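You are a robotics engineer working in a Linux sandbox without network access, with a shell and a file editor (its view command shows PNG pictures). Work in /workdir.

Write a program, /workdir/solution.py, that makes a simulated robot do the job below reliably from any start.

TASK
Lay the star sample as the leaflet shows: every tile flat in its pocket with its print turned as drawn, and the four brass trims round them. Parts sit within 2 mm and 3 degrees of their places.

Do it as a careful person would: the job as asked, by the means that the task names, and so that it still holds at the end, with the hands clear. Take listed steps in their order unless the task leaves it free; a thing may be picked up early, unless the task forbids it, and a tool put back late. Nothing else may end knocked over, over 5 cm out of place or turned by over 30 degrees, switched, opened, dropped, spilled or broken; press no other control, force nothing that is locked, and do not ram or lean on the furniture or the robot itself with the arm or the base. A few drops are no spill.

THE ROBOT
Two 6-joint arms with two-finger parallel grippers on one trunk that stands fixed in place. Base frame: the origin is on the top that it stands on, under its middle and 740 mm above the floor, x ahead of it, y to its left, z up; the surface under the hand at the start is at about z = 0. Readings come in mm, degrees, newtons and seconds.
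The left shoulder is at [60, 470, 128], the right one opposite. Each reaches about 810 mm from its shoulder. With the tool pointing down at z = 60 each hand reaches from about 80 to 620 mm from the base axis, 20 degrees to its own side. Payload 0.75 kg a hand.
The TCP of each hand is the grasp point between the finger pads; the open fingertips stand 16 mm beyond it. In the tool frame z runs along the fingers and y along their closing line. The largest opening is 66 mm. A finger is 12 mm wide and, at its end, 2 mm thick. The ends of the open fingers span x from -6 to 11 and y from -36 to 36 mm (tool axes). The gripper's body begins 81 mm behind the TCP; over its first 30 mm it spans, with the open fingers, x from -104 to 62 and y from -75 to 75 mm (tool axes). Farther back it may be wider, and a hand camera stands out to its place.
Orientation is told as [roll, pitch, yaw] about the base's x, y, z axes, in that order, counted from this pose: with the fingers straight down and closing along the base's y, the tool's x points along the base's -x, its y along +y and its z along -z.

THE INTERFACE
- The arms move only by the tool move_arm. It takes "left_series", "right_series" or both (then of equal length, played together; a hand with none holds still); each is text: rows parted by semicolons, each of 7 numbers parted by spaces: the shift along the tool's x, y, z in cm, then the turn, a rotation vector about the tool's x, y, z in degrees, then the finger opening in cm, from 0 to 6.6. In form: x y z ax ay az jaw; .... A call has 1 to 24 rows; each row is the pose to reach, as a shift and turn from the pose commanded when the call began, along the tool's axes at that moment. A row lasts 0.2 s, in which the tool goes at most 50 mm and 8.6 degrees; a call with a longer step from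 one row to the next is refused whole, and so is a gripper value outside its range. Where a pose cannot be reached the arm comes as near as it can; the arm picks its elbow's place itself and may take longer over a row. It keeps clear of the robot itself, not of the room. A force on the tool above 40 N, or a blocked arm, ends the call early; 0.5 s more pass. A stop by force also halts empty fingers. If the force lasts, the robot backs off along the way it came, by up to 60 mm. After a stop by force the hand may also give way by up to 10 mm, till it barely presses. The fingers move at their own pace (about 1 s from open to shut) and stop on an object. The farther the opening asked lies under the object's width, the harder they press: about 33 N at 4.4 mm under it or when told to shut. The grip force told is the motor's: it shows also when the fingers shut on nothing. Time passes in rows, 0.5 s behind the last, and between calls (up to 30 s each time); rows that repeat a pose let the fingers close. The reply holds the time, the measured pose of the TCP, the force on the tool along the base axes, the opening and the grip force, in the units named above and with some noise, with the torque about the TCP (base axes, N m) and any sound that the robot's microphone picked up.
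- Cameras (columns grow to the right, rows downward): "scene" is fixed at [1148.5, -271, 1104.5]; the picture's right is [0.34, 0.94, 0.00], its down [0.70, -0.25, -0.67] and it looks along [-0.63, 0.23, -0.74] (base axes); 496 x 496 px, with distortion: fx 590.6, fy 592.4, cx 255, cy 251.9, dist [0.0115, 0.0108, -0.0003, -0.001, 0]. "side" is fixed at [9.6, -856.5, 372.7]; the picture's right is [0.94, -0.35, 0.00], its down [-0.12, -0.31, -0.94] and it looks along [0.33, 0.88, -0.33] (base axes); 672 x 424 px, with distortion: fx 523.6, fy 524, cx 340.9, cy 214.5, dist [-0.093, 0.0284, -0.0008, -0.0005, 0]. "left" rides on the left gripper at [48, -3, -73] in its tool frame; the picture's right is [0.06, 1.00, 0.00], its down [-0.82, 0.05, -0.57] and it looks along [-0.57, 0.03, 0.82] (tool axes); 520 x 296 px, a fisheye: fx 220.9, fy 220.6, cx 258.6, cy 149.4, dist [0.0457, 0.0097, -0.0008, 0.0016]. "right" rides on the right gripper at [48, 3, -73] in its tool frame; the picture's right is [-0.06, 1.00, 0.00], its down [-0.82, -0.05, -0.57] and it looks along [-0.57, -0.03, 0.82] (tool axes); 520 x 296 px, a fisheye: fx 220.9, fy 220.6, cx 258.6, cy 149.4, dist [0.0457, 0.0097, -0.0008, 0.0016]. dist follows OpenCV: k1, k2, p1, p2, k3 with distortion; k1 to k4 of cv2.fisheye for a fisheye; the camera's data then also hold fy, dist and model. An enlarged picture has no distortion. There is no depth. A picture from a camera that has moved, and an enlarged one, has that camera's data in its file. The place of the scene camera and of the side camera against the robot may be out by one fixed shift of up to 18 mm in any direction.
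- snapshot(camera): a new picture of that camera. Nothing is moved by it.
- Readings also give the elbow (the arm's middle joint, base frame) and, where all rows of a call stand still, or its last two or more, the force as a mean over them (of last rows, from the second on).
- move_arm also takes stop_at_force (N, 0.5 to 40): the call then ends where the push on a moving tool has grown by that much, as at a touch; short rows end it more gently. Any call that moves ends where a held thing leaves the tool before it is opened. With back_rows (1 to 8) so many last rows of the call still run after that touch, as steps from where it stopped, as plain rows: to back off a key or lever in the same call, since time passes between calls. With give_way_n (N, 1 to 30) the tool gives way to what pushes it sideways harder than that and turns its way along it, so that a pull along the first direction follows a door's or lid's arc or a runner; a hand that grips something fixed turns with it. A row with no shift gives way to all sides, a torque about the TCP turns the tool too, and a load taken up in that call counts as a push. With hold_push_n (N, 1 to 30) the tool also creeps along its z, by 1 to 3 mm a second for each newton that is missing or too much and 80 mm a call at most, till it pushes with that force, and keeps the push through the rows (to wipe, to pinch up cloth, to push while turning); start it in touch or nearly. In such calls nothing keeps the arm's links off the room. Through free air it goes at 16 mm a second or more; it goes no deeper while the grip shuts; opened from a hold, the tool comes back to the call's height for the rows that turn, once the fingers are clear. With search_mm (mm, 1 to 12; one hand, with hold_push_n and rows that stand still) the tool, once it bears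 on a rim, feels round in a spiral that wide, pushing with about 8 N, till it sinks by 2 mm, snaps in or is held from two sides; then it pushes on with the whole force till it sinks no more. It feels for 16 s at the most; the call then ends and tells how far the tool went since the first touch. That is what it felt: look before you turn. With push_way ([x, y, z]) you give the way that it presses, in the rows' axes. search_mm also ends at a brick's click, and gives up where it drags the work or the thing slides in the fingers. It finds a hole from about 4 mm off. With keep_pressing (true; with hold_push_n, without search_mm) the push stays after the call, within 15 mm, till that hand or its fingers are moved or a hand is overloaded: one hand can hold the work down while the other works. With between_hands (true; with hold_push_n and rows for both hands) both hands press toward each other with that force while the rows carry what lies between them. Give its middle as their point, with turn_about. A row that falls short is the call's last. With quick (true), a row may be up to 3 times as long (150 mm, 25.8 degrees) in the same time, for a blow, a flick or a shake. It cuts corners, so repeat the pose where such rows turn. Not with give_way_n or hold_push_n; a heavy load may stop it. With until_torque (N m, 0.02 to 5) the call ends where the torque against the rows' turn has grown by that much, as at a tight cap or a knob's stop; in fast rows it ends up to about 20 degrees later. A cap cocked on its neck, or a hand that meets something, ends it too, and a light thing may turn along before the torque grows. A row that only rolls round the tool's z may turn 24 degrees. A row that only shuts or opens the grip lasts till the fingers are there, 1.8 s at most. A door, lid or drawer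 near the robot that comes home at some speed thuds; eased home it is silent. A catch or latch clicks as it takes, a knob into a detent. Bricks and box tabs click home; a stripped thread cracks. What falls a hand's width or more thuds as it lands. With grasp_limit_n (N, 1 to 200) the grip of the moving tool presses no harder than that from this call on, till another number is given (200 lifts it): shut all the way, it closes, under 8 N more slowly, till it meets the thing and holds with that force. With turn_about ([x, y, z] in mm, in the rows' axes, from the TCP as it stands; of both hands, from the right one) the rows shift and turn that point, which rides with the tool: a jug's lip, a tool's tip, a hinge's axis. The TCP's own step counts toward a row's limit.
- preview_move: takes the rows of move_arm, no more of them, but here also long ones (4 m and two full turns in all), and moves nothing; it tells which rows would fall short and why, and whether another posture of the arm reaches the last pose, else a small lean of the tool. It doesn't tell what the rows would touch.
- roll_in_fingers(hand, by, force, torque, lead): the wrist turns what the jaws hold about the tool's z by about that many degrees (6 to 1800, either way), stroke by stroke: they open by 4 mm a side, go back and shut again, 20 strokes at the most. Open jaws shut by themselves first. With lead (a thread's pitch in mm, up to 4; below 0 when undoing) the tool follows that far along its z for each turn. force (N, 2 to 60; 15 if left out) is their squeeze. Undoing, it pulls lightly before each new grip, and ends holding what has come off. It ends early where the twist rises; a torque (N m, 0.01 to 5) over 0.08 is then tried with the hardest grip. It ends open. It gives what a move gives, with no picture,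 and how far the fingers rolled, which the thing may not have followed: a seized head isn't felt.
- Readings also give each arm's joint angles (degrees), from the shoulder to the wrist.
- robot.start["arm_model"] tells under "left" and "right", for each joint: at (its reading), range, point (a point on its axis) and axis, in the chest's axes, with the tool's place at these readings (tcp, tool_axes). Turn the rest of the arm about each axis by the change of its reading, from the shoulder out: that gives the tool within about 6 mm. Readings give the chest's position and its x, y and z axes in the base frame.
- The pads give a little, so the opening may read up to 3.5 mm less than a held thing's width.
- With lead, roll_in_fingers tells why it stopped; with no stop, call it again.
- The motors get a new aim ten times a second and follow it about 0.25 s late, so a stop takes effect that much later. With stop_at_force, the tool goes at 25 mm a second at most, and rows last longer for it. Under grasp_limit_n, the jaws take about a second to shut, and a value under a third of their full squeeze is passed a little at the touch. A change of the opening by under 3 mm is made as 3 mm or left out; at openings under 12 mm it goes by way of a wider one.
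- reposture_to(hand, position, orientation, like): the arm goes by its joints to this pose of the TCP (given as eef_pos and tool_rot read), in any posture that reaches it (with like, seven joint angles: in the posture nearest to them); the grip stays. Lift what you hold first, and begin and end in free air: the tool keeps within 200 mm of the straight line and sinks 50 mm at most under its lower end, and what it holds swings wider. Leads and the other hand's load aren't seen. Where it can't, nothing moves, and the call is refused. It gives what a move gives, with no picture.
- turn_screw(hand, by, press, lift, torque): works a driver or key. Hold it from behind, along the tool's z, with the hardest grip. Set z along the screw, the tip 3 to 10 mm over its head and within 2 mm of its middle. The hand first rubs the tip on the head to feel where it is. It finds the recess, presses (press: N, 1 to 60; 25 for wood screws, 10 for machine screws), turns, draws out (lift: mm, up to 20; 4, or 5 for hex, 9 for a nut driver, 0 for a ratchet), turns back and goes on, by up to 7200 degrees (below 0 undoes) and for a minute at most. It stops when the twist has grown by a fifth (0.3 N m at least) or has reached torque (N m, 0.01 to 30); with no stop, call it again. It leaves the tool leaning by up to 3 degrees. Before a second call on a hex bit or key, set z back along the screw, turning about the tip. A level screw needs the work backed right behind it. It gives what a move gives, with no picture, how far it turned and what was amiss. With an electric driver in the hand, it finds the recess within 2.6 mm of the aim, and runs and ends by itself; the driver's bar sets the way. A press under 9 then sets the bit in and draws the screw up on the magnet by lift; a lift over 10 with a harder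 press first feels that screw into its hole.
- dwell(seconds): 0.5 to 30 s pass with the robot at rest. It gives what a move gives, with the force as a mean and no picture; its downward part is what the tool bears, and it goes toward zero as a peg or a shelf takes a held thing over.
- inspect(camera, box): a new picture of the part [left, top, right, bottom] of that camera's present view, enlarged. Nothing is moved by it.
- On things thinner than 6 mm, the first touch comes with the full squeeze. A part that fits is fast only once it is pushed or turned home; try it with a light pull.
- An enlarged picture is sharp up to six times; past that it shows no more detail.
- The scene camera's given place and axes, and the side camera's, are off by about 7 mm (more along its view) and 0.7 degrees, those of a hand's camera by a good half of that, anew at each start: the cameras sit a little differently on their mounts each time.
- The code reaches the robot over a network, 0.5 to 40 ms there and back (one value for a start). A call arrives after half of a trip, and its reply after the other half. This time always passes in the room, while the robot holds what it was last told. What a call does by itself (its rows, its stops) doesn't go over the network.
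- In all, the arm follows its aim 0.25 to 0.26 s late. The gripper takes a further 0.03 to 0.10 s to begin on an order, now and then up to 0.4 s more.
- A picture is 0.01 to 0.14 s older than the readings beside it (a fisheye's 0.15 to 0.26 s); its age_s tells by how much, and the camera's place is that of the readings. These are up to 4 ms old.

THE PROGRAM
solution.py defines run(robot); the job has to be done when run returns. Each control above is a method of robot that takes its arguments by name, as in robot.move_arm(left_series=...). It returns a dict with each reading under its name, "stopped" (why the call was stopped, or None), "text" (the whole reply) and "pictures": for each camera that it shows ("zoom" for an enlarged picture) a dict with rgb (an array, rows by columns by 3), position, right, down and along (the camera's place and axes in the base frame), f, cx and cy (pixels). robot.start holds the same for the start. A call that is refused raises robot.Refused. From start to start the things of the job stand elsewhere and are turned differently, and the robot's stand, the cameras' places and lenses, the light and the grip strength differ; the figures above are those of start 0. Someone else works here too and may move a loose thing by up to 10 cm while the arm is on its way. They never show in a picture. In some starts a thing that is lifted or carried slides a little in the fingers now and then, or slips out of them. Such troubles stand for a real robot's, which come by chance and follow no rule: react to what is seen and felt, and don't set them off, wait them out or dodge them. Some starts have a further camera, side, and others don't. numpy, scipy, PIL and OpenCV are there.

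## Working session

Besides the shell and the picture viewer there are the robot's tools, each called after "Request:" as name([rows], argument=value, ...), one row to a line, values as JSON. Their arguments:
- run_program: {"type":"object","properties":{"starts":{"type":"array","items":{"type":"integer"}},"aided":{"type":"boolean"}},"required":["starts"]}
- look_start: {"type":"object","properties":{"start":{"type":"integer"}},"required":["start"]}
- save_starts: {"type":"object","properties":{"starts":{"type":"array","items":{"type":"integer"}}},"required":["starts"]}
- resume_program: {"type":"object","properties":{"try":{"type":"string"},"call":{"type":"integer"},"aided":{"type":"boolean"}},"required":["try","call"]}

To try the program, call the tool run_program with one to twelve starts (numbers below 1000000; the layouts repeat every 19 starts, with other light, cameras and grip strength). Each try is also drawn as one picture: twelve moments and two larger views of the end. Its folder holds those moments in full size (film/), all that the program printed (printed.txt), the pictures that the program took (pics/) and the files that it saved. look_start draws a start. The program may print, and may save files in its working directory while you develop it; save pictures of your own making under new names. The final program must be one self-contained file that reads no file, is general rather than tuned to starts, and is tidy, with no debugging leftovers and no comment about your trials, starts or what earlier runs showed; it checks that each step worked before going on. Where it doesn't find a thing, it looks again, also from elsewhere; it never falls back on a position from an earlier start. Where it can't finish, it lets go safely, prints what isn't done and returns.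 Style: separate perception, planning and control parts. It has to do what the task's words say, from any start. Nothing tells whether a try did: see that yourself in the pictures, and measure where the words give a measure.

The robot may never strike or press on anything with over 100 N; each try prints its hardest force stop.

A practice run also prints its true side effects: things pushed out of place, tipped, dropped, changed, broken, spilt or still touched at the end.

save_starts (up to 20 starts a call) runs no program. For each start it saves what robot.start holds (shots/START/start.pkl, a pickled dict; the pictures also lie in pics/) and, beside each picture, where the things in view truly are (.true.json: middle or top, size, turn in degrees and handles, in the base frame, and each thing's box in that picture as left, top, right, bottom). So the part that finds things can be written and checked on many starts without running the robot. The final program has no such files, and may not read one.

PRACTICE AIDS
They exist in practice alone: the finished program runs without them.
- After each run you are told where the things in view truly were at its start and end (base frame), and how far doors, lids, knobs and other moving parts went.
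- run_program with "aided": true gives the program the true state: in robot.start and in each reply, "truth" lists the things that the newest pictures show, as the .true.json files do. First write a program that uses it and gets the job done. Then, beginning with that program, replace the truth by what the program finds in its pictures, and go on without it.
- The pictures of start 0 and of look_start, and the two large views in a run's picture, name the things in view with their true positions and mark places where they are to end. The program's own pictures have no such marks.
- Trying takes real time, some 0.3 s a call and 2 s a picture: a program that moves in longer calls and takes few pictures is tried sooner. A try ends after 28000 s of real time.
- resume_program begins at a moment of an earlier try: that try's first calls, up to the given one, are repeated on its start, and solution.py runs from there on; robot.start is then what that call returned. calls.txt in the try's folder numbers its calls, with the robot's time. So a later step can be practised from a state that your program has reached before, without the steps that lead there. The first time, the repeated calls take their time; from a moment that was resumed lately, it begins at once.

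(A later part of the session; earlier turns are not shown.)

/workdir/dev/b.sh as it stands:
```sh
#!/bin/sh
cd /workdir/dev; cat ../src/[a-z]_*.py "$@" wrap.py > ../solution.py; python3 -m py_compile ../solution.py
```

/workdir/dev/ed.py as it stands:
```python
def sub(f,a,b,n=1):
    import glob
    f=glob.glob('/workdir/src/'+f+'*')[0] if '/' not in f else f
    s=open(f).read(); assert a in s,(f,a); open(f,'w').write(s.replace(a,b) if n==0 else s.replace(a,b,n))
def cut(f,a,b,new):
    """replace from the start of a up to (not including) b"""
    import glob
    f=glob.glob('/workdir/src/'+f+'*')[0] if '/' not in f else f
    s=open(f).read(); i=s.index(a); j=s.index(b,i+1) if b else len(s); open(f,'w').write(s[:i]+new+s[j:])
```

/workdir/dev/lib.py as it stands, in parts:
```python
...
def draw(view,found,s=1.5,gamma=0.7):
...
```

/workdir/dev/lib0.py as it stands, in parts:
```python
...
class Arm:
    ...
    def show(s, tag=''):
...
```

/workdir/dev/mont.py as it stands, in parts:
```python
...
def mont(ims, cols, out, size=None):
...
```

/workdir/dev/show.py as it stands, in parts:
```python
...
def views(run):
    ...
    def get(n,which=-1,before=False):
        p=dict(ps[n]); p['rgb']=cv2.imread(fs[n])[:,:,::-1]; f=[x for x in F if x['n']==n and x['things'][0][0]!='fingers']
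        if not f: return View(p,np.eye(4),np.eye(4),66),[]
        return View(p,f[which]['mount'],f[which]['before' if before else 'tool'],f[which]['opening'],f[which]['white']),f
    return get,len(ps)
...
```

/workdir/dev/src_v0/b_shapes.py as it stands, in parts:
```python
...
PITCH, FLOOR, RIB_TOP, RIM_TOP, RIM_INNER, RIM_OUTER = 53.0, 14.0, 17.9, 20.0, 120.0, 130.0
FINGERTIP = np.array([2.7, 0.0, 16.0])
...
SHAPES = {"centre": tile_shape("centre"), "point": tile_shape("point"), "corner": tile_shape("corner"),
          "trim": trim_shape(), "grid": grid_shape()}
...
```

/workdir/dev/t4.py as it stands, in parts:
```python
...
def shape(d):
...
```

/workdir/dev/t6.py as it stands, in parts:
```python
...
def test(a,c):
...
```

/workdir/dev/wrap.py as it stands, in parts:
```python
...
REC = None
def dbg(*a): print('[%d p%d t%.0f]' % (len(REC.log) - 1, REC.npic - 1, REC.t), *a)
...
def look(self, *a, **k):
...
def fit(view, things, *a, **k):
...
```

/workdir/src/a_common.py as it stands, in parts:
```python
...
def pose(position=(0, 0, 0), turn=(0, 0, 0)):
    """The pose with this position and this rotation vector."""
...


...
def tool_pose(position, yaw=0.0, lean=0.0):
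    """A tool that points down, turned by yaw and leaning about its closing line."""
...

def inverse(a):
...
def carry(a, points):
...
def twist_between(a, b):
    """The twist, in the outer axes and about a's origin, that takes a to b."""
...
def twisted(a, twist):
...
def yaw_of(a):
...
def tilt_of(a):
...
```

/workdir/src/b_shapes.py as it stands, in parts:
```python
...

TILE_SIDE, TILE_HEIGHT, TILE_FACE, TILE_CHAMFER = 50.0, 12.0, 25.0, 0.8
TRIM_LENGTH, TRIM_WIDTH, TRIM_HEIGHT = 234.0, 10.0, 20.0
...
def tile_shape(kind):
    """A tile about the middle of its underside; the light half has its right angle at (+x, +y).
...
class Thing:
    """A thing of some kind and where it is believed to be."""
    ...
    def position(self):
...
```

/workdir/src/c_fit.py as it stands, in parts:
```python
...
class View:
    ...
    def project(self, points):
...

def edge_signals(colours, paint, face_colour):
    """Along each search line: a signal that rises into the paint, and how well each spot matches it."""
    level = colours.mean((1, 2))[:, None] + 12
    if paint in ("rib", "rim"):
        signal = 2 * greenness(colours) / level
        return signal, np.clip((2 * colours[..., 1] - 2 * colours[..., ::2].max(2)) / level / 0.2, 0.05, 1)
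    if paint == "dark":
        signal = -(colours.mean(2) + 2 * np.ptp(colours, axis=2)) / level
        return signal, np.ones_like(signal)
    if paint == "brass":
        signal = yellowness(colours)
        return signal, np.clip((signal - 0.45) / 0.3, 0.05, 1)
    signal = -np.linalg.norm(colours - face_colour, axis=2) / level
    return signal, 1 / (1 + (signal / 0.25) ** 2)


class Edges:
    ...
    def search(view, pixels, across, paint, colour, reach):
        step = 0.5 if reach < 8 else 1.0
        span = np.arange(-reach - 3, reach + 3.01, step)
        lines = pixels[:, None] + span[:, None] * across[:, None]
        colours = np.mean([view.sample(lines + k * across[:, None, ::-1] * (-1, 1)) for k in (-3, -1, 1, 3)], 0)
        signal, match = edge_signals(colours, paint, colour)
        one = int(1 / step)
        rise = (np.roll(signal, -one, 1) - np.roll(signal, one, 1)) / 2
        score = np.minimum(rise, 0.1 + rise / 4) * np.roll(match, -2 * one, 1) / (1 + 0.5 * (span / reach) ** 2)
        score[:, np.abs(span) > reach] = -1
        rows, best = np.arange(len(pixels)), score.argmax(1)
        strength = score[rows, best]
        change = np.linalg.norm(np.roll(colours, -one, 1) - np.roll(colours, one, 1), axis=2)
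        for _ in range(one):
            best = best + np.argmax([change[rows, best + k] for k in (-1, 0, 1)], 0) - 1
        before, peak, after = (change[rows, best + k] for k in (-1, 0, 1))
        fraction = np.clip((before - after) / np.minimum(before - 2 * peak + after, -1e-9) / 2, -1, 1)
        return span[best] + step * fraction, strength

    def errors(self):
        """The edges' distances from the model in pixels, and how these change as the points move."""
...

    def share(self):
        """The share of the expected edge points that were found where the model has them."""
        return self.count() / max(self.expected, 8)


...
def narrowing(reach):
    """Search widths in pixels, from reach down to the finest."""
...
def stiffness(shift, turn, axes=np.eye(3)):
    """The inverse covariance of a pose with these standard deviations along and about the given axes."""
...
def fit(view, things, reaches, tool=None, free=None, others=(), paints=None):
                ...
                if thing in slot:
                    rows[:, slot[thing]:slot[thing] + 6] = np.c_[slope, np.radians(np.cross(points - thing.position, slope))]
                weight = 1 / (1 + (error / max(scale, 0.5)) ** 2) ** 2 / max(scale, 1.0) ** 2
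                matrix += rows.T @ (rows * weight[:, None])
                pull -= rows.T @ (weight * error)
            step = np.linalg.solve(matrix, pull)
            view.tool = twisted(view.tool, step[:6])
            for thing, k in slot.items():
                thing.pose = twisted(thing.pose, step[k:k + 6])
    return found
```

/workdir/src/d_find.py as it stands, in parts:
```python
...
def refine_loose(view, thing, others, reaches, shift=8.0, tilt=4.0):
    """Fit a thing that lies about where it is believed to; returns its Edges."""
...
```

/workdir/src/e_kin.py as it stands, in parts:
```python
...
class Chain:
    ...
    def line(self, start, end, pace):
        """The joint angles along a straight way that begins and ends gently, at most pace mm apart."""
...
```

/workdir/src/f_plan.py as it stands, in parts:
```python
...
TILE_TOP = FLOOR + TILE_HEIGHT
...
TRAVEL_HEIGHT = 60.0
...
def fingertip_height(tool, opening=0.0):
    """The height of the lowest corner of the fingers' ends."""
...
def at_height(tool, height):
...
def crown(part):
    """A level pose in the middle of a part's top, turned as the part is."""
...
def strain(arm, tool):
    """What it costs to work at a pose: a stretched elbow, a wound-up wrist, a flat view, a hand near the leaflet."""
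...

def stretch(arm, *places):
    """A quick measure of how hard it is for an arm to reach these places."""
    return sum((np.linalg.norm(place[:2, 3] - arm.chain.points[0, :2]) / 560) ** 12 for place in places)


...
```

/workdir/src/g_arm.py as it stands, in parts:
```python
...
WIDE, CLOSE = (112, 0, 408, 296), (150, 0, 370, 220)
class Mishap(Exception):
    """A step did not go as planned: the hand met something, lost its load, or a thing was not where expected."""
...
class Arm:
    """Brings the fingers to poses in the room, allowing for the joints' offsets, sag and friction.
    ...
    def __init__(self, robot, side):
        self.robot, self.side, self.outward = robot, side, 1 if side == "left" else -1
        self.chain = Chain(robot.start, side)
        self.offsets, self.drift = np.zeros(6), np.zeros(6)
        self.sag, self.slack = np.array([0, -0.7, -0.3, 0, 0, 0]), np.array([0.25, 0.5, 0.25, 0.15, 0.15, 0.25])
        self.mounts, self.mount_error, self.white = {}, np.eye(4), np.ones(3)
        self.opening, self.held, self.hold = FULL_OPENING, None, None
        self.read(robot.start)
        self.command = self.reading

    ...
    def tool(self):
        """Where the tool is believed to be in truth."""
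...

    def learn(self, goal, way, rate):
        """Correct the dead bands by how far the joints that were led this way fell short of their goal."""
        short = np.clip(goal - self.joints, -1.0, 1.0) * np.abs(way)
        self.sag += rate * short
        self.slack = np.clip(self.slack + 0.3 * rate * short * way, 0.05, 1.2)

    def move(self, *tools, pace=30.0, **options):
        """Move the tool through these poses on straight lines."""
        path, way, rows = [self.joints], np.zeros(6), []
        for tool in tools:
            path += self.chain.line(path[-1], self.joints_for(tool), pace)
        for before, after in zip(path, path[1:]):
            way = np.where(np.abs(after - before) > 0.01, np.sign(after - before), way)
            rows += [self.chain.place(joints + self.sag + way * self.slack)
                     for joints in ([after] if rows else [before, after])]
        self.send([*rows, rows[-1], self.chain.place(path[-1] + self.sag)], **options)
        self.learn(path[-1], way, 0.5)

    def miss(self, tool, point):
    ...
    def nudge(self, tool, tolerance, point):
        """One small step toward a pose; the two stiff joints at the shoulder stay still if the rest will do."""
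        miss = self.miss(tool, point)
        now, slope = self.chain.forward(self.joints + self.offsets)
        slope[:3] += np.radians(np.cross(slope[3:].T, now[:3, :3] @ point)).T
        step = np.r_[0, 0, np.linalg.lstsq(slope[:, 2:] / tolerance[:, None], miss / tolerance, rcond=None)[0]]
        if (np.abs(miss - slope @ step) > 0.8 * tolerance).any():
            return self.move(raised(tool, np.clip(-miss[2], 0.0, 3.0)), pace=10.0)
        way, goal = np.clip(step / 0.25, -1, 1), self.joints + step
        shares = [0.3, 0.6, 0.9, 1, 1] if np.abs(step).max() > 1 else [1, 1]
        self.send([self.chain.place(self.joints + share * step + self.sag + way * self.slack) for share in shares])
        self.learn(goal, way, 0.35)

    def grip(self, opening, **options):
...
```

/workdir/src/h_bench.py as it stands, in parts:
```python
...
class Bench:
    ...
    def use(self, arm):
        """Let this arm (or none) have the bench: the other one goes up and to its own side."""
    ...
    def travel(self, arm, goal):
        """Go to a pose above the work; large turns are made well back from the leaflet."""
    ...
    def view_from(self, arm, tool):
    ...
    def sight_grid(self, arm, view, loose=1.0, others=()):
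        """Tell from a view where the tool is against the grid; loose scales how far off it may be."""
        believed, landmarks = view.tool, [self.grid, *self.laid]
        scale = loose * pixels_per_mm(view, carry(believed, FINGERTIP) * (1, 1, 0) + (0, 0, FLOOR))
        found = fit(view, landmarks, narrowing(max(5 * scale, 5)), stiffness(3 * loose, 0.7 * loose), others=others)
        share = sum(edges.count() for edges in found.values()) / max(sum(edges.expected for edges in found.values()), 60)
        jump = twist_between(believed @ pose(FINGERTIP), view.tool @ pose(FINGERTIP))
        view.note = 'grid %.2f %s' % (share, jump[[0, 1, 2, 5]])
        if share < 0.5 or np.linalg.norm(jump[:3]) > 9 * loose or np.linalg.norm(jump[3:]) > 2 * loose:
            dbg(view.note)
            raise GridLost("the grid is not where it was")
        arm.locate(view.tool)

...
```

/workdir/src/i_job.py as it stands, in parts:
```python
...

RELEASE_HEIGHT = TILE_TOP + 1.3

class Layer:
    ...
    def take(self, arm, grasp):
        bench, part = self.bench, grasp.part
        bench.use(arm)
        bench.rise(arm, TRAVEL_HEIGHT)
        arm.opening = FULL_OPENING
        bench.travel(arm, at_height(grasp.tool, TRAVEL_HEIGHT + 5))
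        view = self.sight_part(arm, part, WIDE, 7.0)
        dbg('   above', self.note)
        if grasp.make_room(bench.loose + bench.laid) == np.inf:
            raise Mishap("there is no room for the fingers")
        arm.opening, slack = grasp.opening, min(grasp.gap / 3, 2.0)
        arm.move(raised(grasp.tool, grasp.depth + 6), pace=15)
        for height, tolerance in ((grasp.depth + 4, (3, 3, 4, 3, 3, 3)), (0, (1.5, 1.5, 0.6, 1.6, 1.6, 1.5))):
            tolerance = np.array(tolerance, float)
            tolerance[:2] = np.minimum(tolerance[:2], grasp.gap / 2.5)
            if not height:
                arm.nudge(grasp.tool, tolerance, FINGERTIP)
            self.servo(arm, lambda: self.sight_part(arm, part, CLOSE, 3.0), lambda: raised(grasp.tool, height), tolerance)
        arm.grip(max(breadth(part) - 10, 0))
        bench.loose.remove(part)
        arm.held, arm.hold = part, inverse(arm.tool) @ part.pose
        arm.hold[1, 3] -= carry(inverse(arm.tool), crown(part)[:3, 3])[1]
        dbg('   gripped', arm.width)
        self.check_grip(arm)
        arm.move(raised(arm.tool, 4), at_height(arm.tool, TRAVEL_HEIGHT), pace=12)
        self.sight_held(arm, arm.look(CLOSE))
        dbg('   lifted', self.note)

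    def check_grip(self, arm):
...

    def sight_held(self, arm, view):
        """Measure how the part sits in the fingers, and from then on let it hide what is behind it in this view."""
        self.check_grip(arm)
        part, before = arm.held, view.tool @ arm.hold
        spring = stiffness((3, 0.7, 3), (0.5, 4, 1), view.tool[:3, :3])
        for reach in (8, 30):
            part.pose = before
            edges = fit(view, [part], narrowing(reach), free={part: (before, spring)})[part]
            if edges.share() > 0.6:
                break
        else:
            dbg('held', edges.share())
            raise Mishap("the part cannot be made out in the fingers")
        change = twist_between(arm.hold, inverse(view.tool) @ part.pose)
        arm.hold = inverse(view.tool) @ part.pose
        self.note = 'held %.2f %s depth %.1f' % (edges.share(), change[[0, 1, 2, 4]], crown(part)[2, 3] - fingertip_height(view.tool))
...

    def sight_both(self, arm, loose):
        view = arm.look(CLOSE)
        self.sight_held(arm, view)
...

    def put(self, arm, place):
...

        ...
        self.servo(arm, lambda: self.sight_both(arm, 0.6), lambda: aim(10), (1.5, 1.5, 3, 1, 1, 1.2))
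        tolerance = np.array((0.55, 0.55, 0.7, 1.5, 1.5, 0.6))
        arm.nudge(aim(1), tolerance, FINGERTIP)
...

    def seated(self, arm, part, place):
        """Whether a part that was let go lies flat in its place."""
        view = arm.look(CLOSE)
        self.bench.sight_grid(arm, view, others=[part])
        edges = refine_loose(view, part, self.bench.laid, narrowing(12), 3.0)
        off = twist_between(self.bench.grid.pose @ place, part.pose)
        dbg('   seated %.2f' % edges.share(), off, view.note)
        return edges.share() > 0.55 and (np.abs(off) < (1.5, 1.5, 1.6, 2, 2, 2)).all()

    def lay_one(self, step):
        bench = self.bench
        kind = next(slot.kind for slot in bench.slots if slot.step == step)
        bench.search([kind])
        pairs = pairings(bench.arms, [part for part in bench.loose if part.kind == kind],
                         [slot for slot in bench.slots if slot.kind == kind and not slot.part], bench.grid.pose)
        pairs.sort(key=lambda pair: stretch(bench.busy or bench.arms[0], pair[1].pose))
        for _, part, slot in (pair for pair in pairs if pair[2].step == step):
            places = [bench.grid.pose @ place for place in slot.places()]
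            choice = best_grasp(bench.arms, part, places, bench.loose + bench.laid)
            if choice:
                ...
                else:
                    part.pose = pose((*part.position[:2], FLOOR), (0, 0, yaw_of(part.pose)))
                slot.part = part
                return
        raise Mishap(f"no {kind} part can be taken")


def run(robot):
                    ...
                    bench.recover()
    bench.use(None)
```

```bash
cd /workdir/dev; cat > t7.py <<'E'
from t6 import *
def variant(lum,inner,snap):
    def signals(colours,paint,face):
        if paint in ('rib','rim','dark','brass'): return old(colours,paint,face)
        d=np.log(colours+8)-np.log(face+8); m=d.mean(2,keepdims=True)
        s=-np.sqrt(((d-m)**2).sum(2)*2.5+(lum*m[...,0])**2*3)
        return s,1/(1+(s/0.25)**2)
    lib.edge_signals=signals if lum else old
old=lib.edge_signals
for lum in (0,1.0,0.5,0.3):
    variant(lum,0,0); print('lum',lum,end=' '); test(24.9,0.7)
E
python3 t7.py '018*'
cat > t8.py <<'E'
from show import *
get,N=views('018*'); import lib
lib.TILE_FACE,lib.TILE_CHAMFER=24.9,0.7
for k in ('centre','point','corner'): lib.SHAPES[k]=lib.tile_shape(k)
ims=[]
for n in (14,37,50,64,79,97):
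    v,f=get(n); t=Thing(*f[0]['things'][0][:2]); t.pose=pose(t.position,(0,0,yaw_of(t.pose))); e=refine_loose(v,t,[],(5,4,3,2,2),3.0,tilt=.3)
    im=draw(v,{},1); err,_,pts=e.errors(); u=v.project(pts)
    for a,r,ac in zip(u,err,e.across): cv2.line(im,tuple(a.round().astype(int)),tuple((a-ac*r*10).round().astype(int)),(0,0,255),1)
    ims.append(im[120:440,100:440])
mont([cv2.resize(i,None,fx=1.5,fy=1.5) for i in ims],3,'a')
E
python3 t8.py
```

```text
lum 0 24.9 0.7 laid 9 [ 0.62 -0.06 -0.7   0.87 23.21] [0.67 0.19 1.2 ] | pick 32 [ 0.02  0.32 11.76  0.89  0.33] [0.78 0.99 0.62]
lum 1.0 24.9 0.7 laid 9 [ 0.63 -0.06 -0.72  0.87 23.21] [0.65 0.2  1.18] | pick 32 [-0.01  0.05 11.65  0.9   0.32] [0.78 0.88 0.57]
lum 0.5 24.9 0.7 laid 9 [ 0.47 -0.15 -0.24  0.88 23.21] [0.4  0.36 0.72] | pick 32 [-0.08  0.2  11.92  0.9   0.34] [0.75 0.84 0.7 ]
lum 0.3 24.9 0.7 laid 9 [ 0.41 -0.13 -0.13  0.92 23.21] [0.27 0.38 0.64] | pick 32 [-0.02  0.22 12.31  0.96  0.28] [0.8  0.82 0.56]
```

View /workdir/view/a.png

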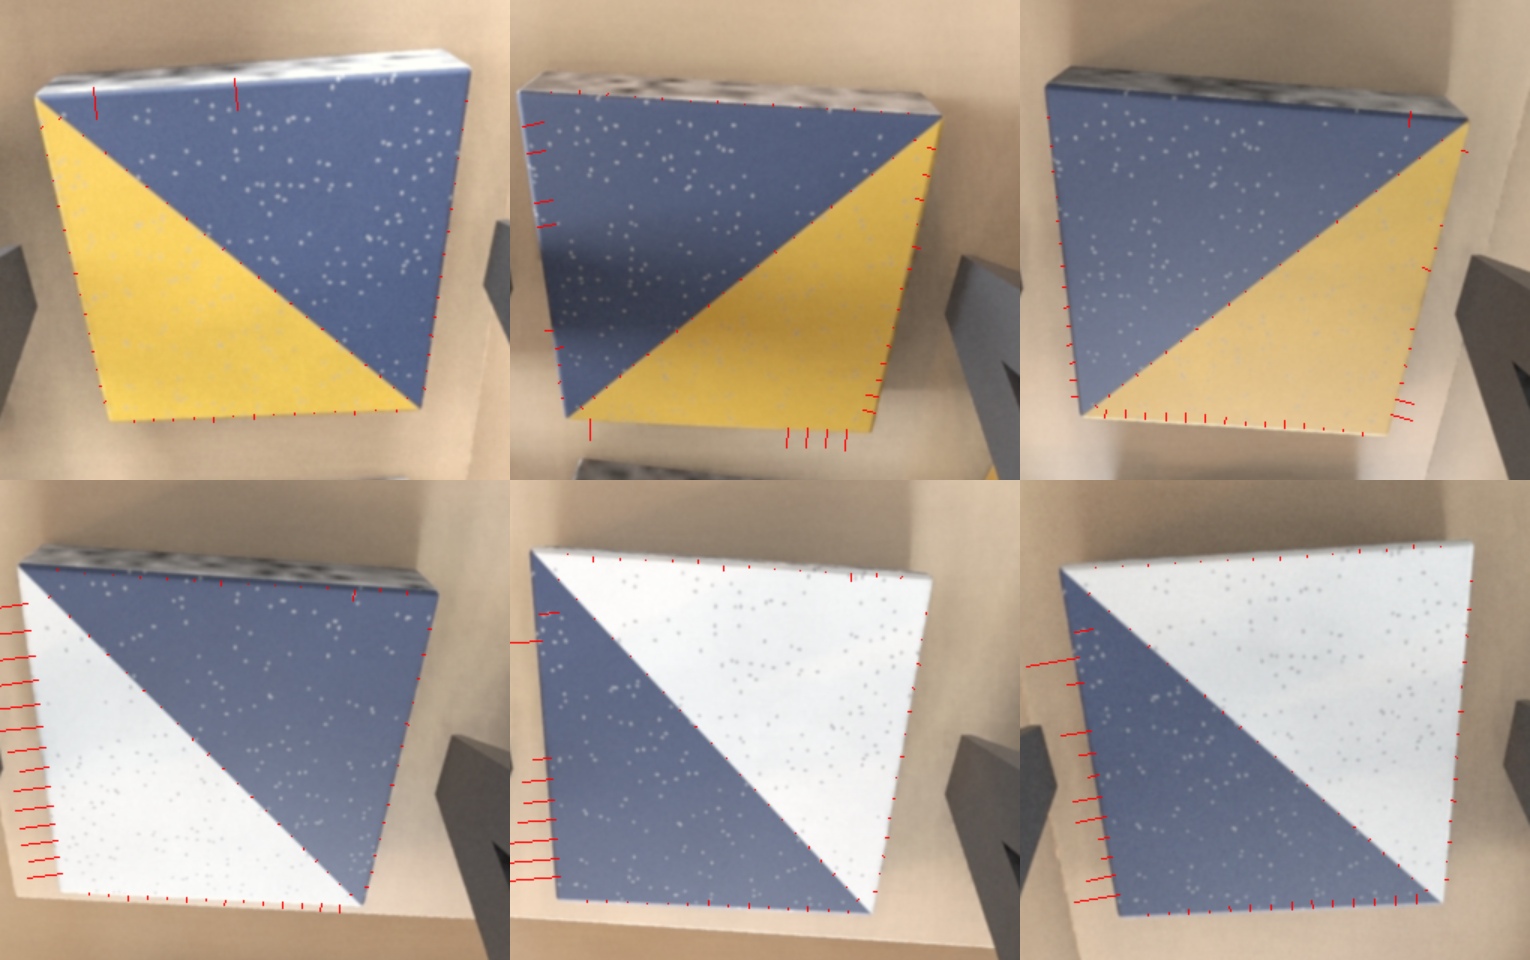

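```bash
cd /workdir/dev; python3 - <<'E'
from ed import *
sub('b_','50.0, 12.0, 25.0, 0.8','50.0, 12.0, 24.9, 0.7')
sub('c_','''    signal = -np.linalg.norm(colours - face_colour, axis=2) / level
''','''    signal = -1.6 * colour_change(np.log((colours + 8) / (face_colour + 8)))
''')
sub('c_','def edge_signals','''def colour_change(difference):
    """The size of a difference of colours, where a change of brightness alone, as by shading, counts little."""
    return np.linalg.norm(difference - 0.7 * difference.mean(-1, keepdims=True), axis=-1)


def edge_signals''')
sub('c_','change = np.linalg.norm(np.roll(colours, -one, 1) - np.roll(colours, one, 1), axis=2)','change = colour_change(np.roll(colours, -one, 1) - np.roll(colours, one, 1))')
sub('c_','''    def share(self):
        """The share of the expected edge points that were found where the model has them."""
        return self.count() / max(self.expected, 8)''','''    def share(self, tolerance=1.2):
        """The share of the expected edge points that were found where the model has them."""
        return self.count(tolerance) / max(self.expected, 8)''')
sub('c_','''                thing.pose = twisted(thing.pose, step[k:k + 6])
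''','''                thing.pose = twisted(thing.pose, step[k:k + 6])
                found[thing].certainty = matrix[k:k + 6, k:k + 6]
''')
sub('h_','edges.count() for edges in found.values()','edges.count(2.0) for edges in found.values()')
# arm
cut('g_','    def learn(self','    def move(self','')
sub('g_','''        self.sag, self.slack = np.array([0, -0.7, -0.3, 0, 0, 0]), np.array([0.25, 0.5, 0.25, 0.15, 0.15, 0.25])''','''        self.sag, self.slack = np.array([0, -0.7, -0.3, 0, 0, 0]), np.array([0.25, 0.7, 0.55, 0.2, 0.25, 0.25])''')
sub('g_','joints + self.sag + way * self.slack)\n                     for','joints + self.sag + 0.3 * way * self.slack)\n                     for')
sub('g_','''        self.learn(path[-1], way, 0.5)
''','''        self.sag += 0.5 * np.clip(path[-1] - self.joints, -1, 1) * (np.abs(path[-1] - path[0]) > 1)
''')
sub('g_','''        self.learn(goal, way, 0.35)
''','''        short = np.clip(goal - self.joints, -0.6, 0.6) * np.abs(way)
        self.sag, self.slack = self.sag + 0.25 * short, np.clip(self.slack + 0.2 * short * way, 0.05, 1.2)
''')
sub('g_','shares = [0.3, 0.6, 0.9, 1, 1] if','shares = [0.3, 0.6, 0.8, 0.95, 1, 1] if')
# job
sub('i_','RELEASE_HEIGHT = TILE_TOP + 1.3','RELEASE_HEIGHT = TILE_TOP + 1.8')
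sub('i_','(0.55, 0.55, 0.7, 1.5, 1.5, 0.6)','(0.55, 0.55, 1.0, 1.5, 1.5, 0.6)')
sub('i_','''        self.sight_held(arm, arm.look(CLOSE))
''','''        self.sight_held(arm, arm.look(CLOSE), steady=0.0)
''')
cut('i_','    def sight_held','    def sight_both','''    def sight_held(self, arm, view, steady=1.5):
        """Measure how the part sits in the fingers, and let it hide what is behind it in this view.

        What is known of that is kept unless the part shows more than steady pixels away from it.
        """
        self.check_grip(arm)
        part, before = arm.held, view.tool @ arm.hold
        for reach, give in ((8, 1.0), (30, 5.0)):
            part.pose, spring = before, stiffness((3 * give, 0.7, 3 * give), (0.4, give, 0.7), view.tool[:3, :3])
            edges = fit(view, [part], narrowing(reach), free={part: (before, spring)})[part]
            if edges.share() > 0.6:
                break
        else:
            dbg('held', edges.share())
            raise Mishap("the part cannot be made out in the fingers")
        change = twist_between(arm.hold, inverse(view.tool) @ part.pose)
        moved = np.linalg.norm(view.project(part.corners) - view.project(carry(before, part.shape.corners)), axis=1)
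        if np.median(moved) > steady:
            arm.hold = inverse(view.tool) @ part.pose
        self.note = 'held %.2f %s %.1fpx depth %.1f' % (edges.share(), change[[0, 1, 2, 4]], np.median(moved), crown(part)[2, 3] - fingertip_height(view.tool))
        view.riders.append(carry(arm.hold, part.shape.corners))

''')
cut('i_','    def seated','    def lay_one','''    def seated(self, arm, part, place):
        """Whether a part that was let go lies flat in its place; in doubt it is looked at from other sides too."""
        bench, place = self.bench, self.bench.grid.pose @ place
        spring = stiffness(3.0, 5.0)
        for count in range(3):
            if count:
                bench.travel(arm, viewpoints(arm, place)[count - 1])
            view = arm.look(CLOSE)
            bench.sight_grid(arm, view, others=[part])
            edges = fit(view, [part], narrowing(12), free={part: (part.pose, spring)}, others=bench.laid)[part]
            spring, off = edges.certainty, twist_between(place, part.pose)
            dbg('   seated %.2f' % edges.share(), off, view.note)
            if edges.share() > 0.6 and (np.abs(off) < np.array((1.1, 1.1, 1.0, 1.6, 1.6, 1.6)) * (1 + 0.2 * count)).all():
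                part.pose = place
                fit(view, [part], narrowing(5), free={part: (place, stiffness((0.2, 0.2, 0.01), (0.01, 0.01, 0.3)))}, others=bench.laid)
                return True
        return False

''')
sub('i_','''                else:
                    part.pose = pose((*part.position[:2], FLOOR), (0, 0, yaw_of(part.pose)))
''','')
sub('f_','def stretch(','''def viewpoints(arm, place):
    """Two easy poses from which the camera looks at a place from sides other than the present one."""
    def others(now):
        tools = [at_height(tool_pose(place[:3, 3], yaw_of(place) + yaw, lean) @ pose(-FINGERTIP), TRAVEL_HEIGHT)
                 for yaw in (0, 90, 180, 270) for lean in (0, 15, -15, 30, -30)]
        tools = [tool for tool in tools if all(tool[:2, 1] @ each[:2, 1] < 0.5 for each in now)]
        return min(tools, key=lambda tool: strain(arm, tool) + tilt_of(tool) / 15)
    first = others([arm.tool])
    return first, others([arm.tool, first])


def stretch(''')
sub('i_','''        for count in range(3):
            if count:
                bench.travel(arm, viewpoints(arm, place)[count - 1])
''','''        for count in range(3):
            if count == 1:
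                further = viewpoints(arm, place)
            if count:
                bench.travel(arm, further[count - 1])
''')
sub('i_','''    bench.use(None)
''','''    for arm in bench.arms:
        for y in (330, 400):
            bench.view_from(arm, tool_pose((345, bench.grid.position[1] + arm.outward * y + 10, 150), 90)); dbg('trimview', arm.side)
    bench.use(None)
''')
E
cat >> wrap.py <<'E'
_look2 = Arm.look
def look2(self, *a, **k):
    v = _look2(self, *a, **k); REC.fits.append(dict(n=v.number, side=v.side, white=v.white, before=v.tool, tool=v.tool, mount=v.mount, opening=v.opening, things=[], hold=self.hold if self.held else None)); return v
Arm.look = look2
E
python3 - <<'E'
from ed import *
sub('/workdir/dev/show.py',"x['n']==n and x['things'][0][0]!='fingers']","x['n']==n and not(x['things'] and x['things'][0][0]=='fingers')]")
sub('/workdir/dev/show.py',"f[which]['white']),f","f[which]['white']),[x for x in f if x['things']]")
E
./b.sh; python3 -c "
from t6 import *" ; cat > t7.py <<'E'
from t6 import *
test(24.9,0.7); test(25,0.7)
E
python3 t7.py '018*'
```

```text
24.9 0.7 laid 9 [ 0.27 -0.06  0.02  0.95 23.22] [0.22 0.24 0.48] | pick 32 [-0.07  0.08 12.08  0.91  0.3 ] [0.48 0.57 0.71]
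25 0.7 laid 9 [ 0.48 -0.05 -0.42  0.94 23.22] [0.26 0.24 0.47] | pick 32 [-0.02  0.06 11.86  0.91  0.29] [0.4  0.58 0.68]
```

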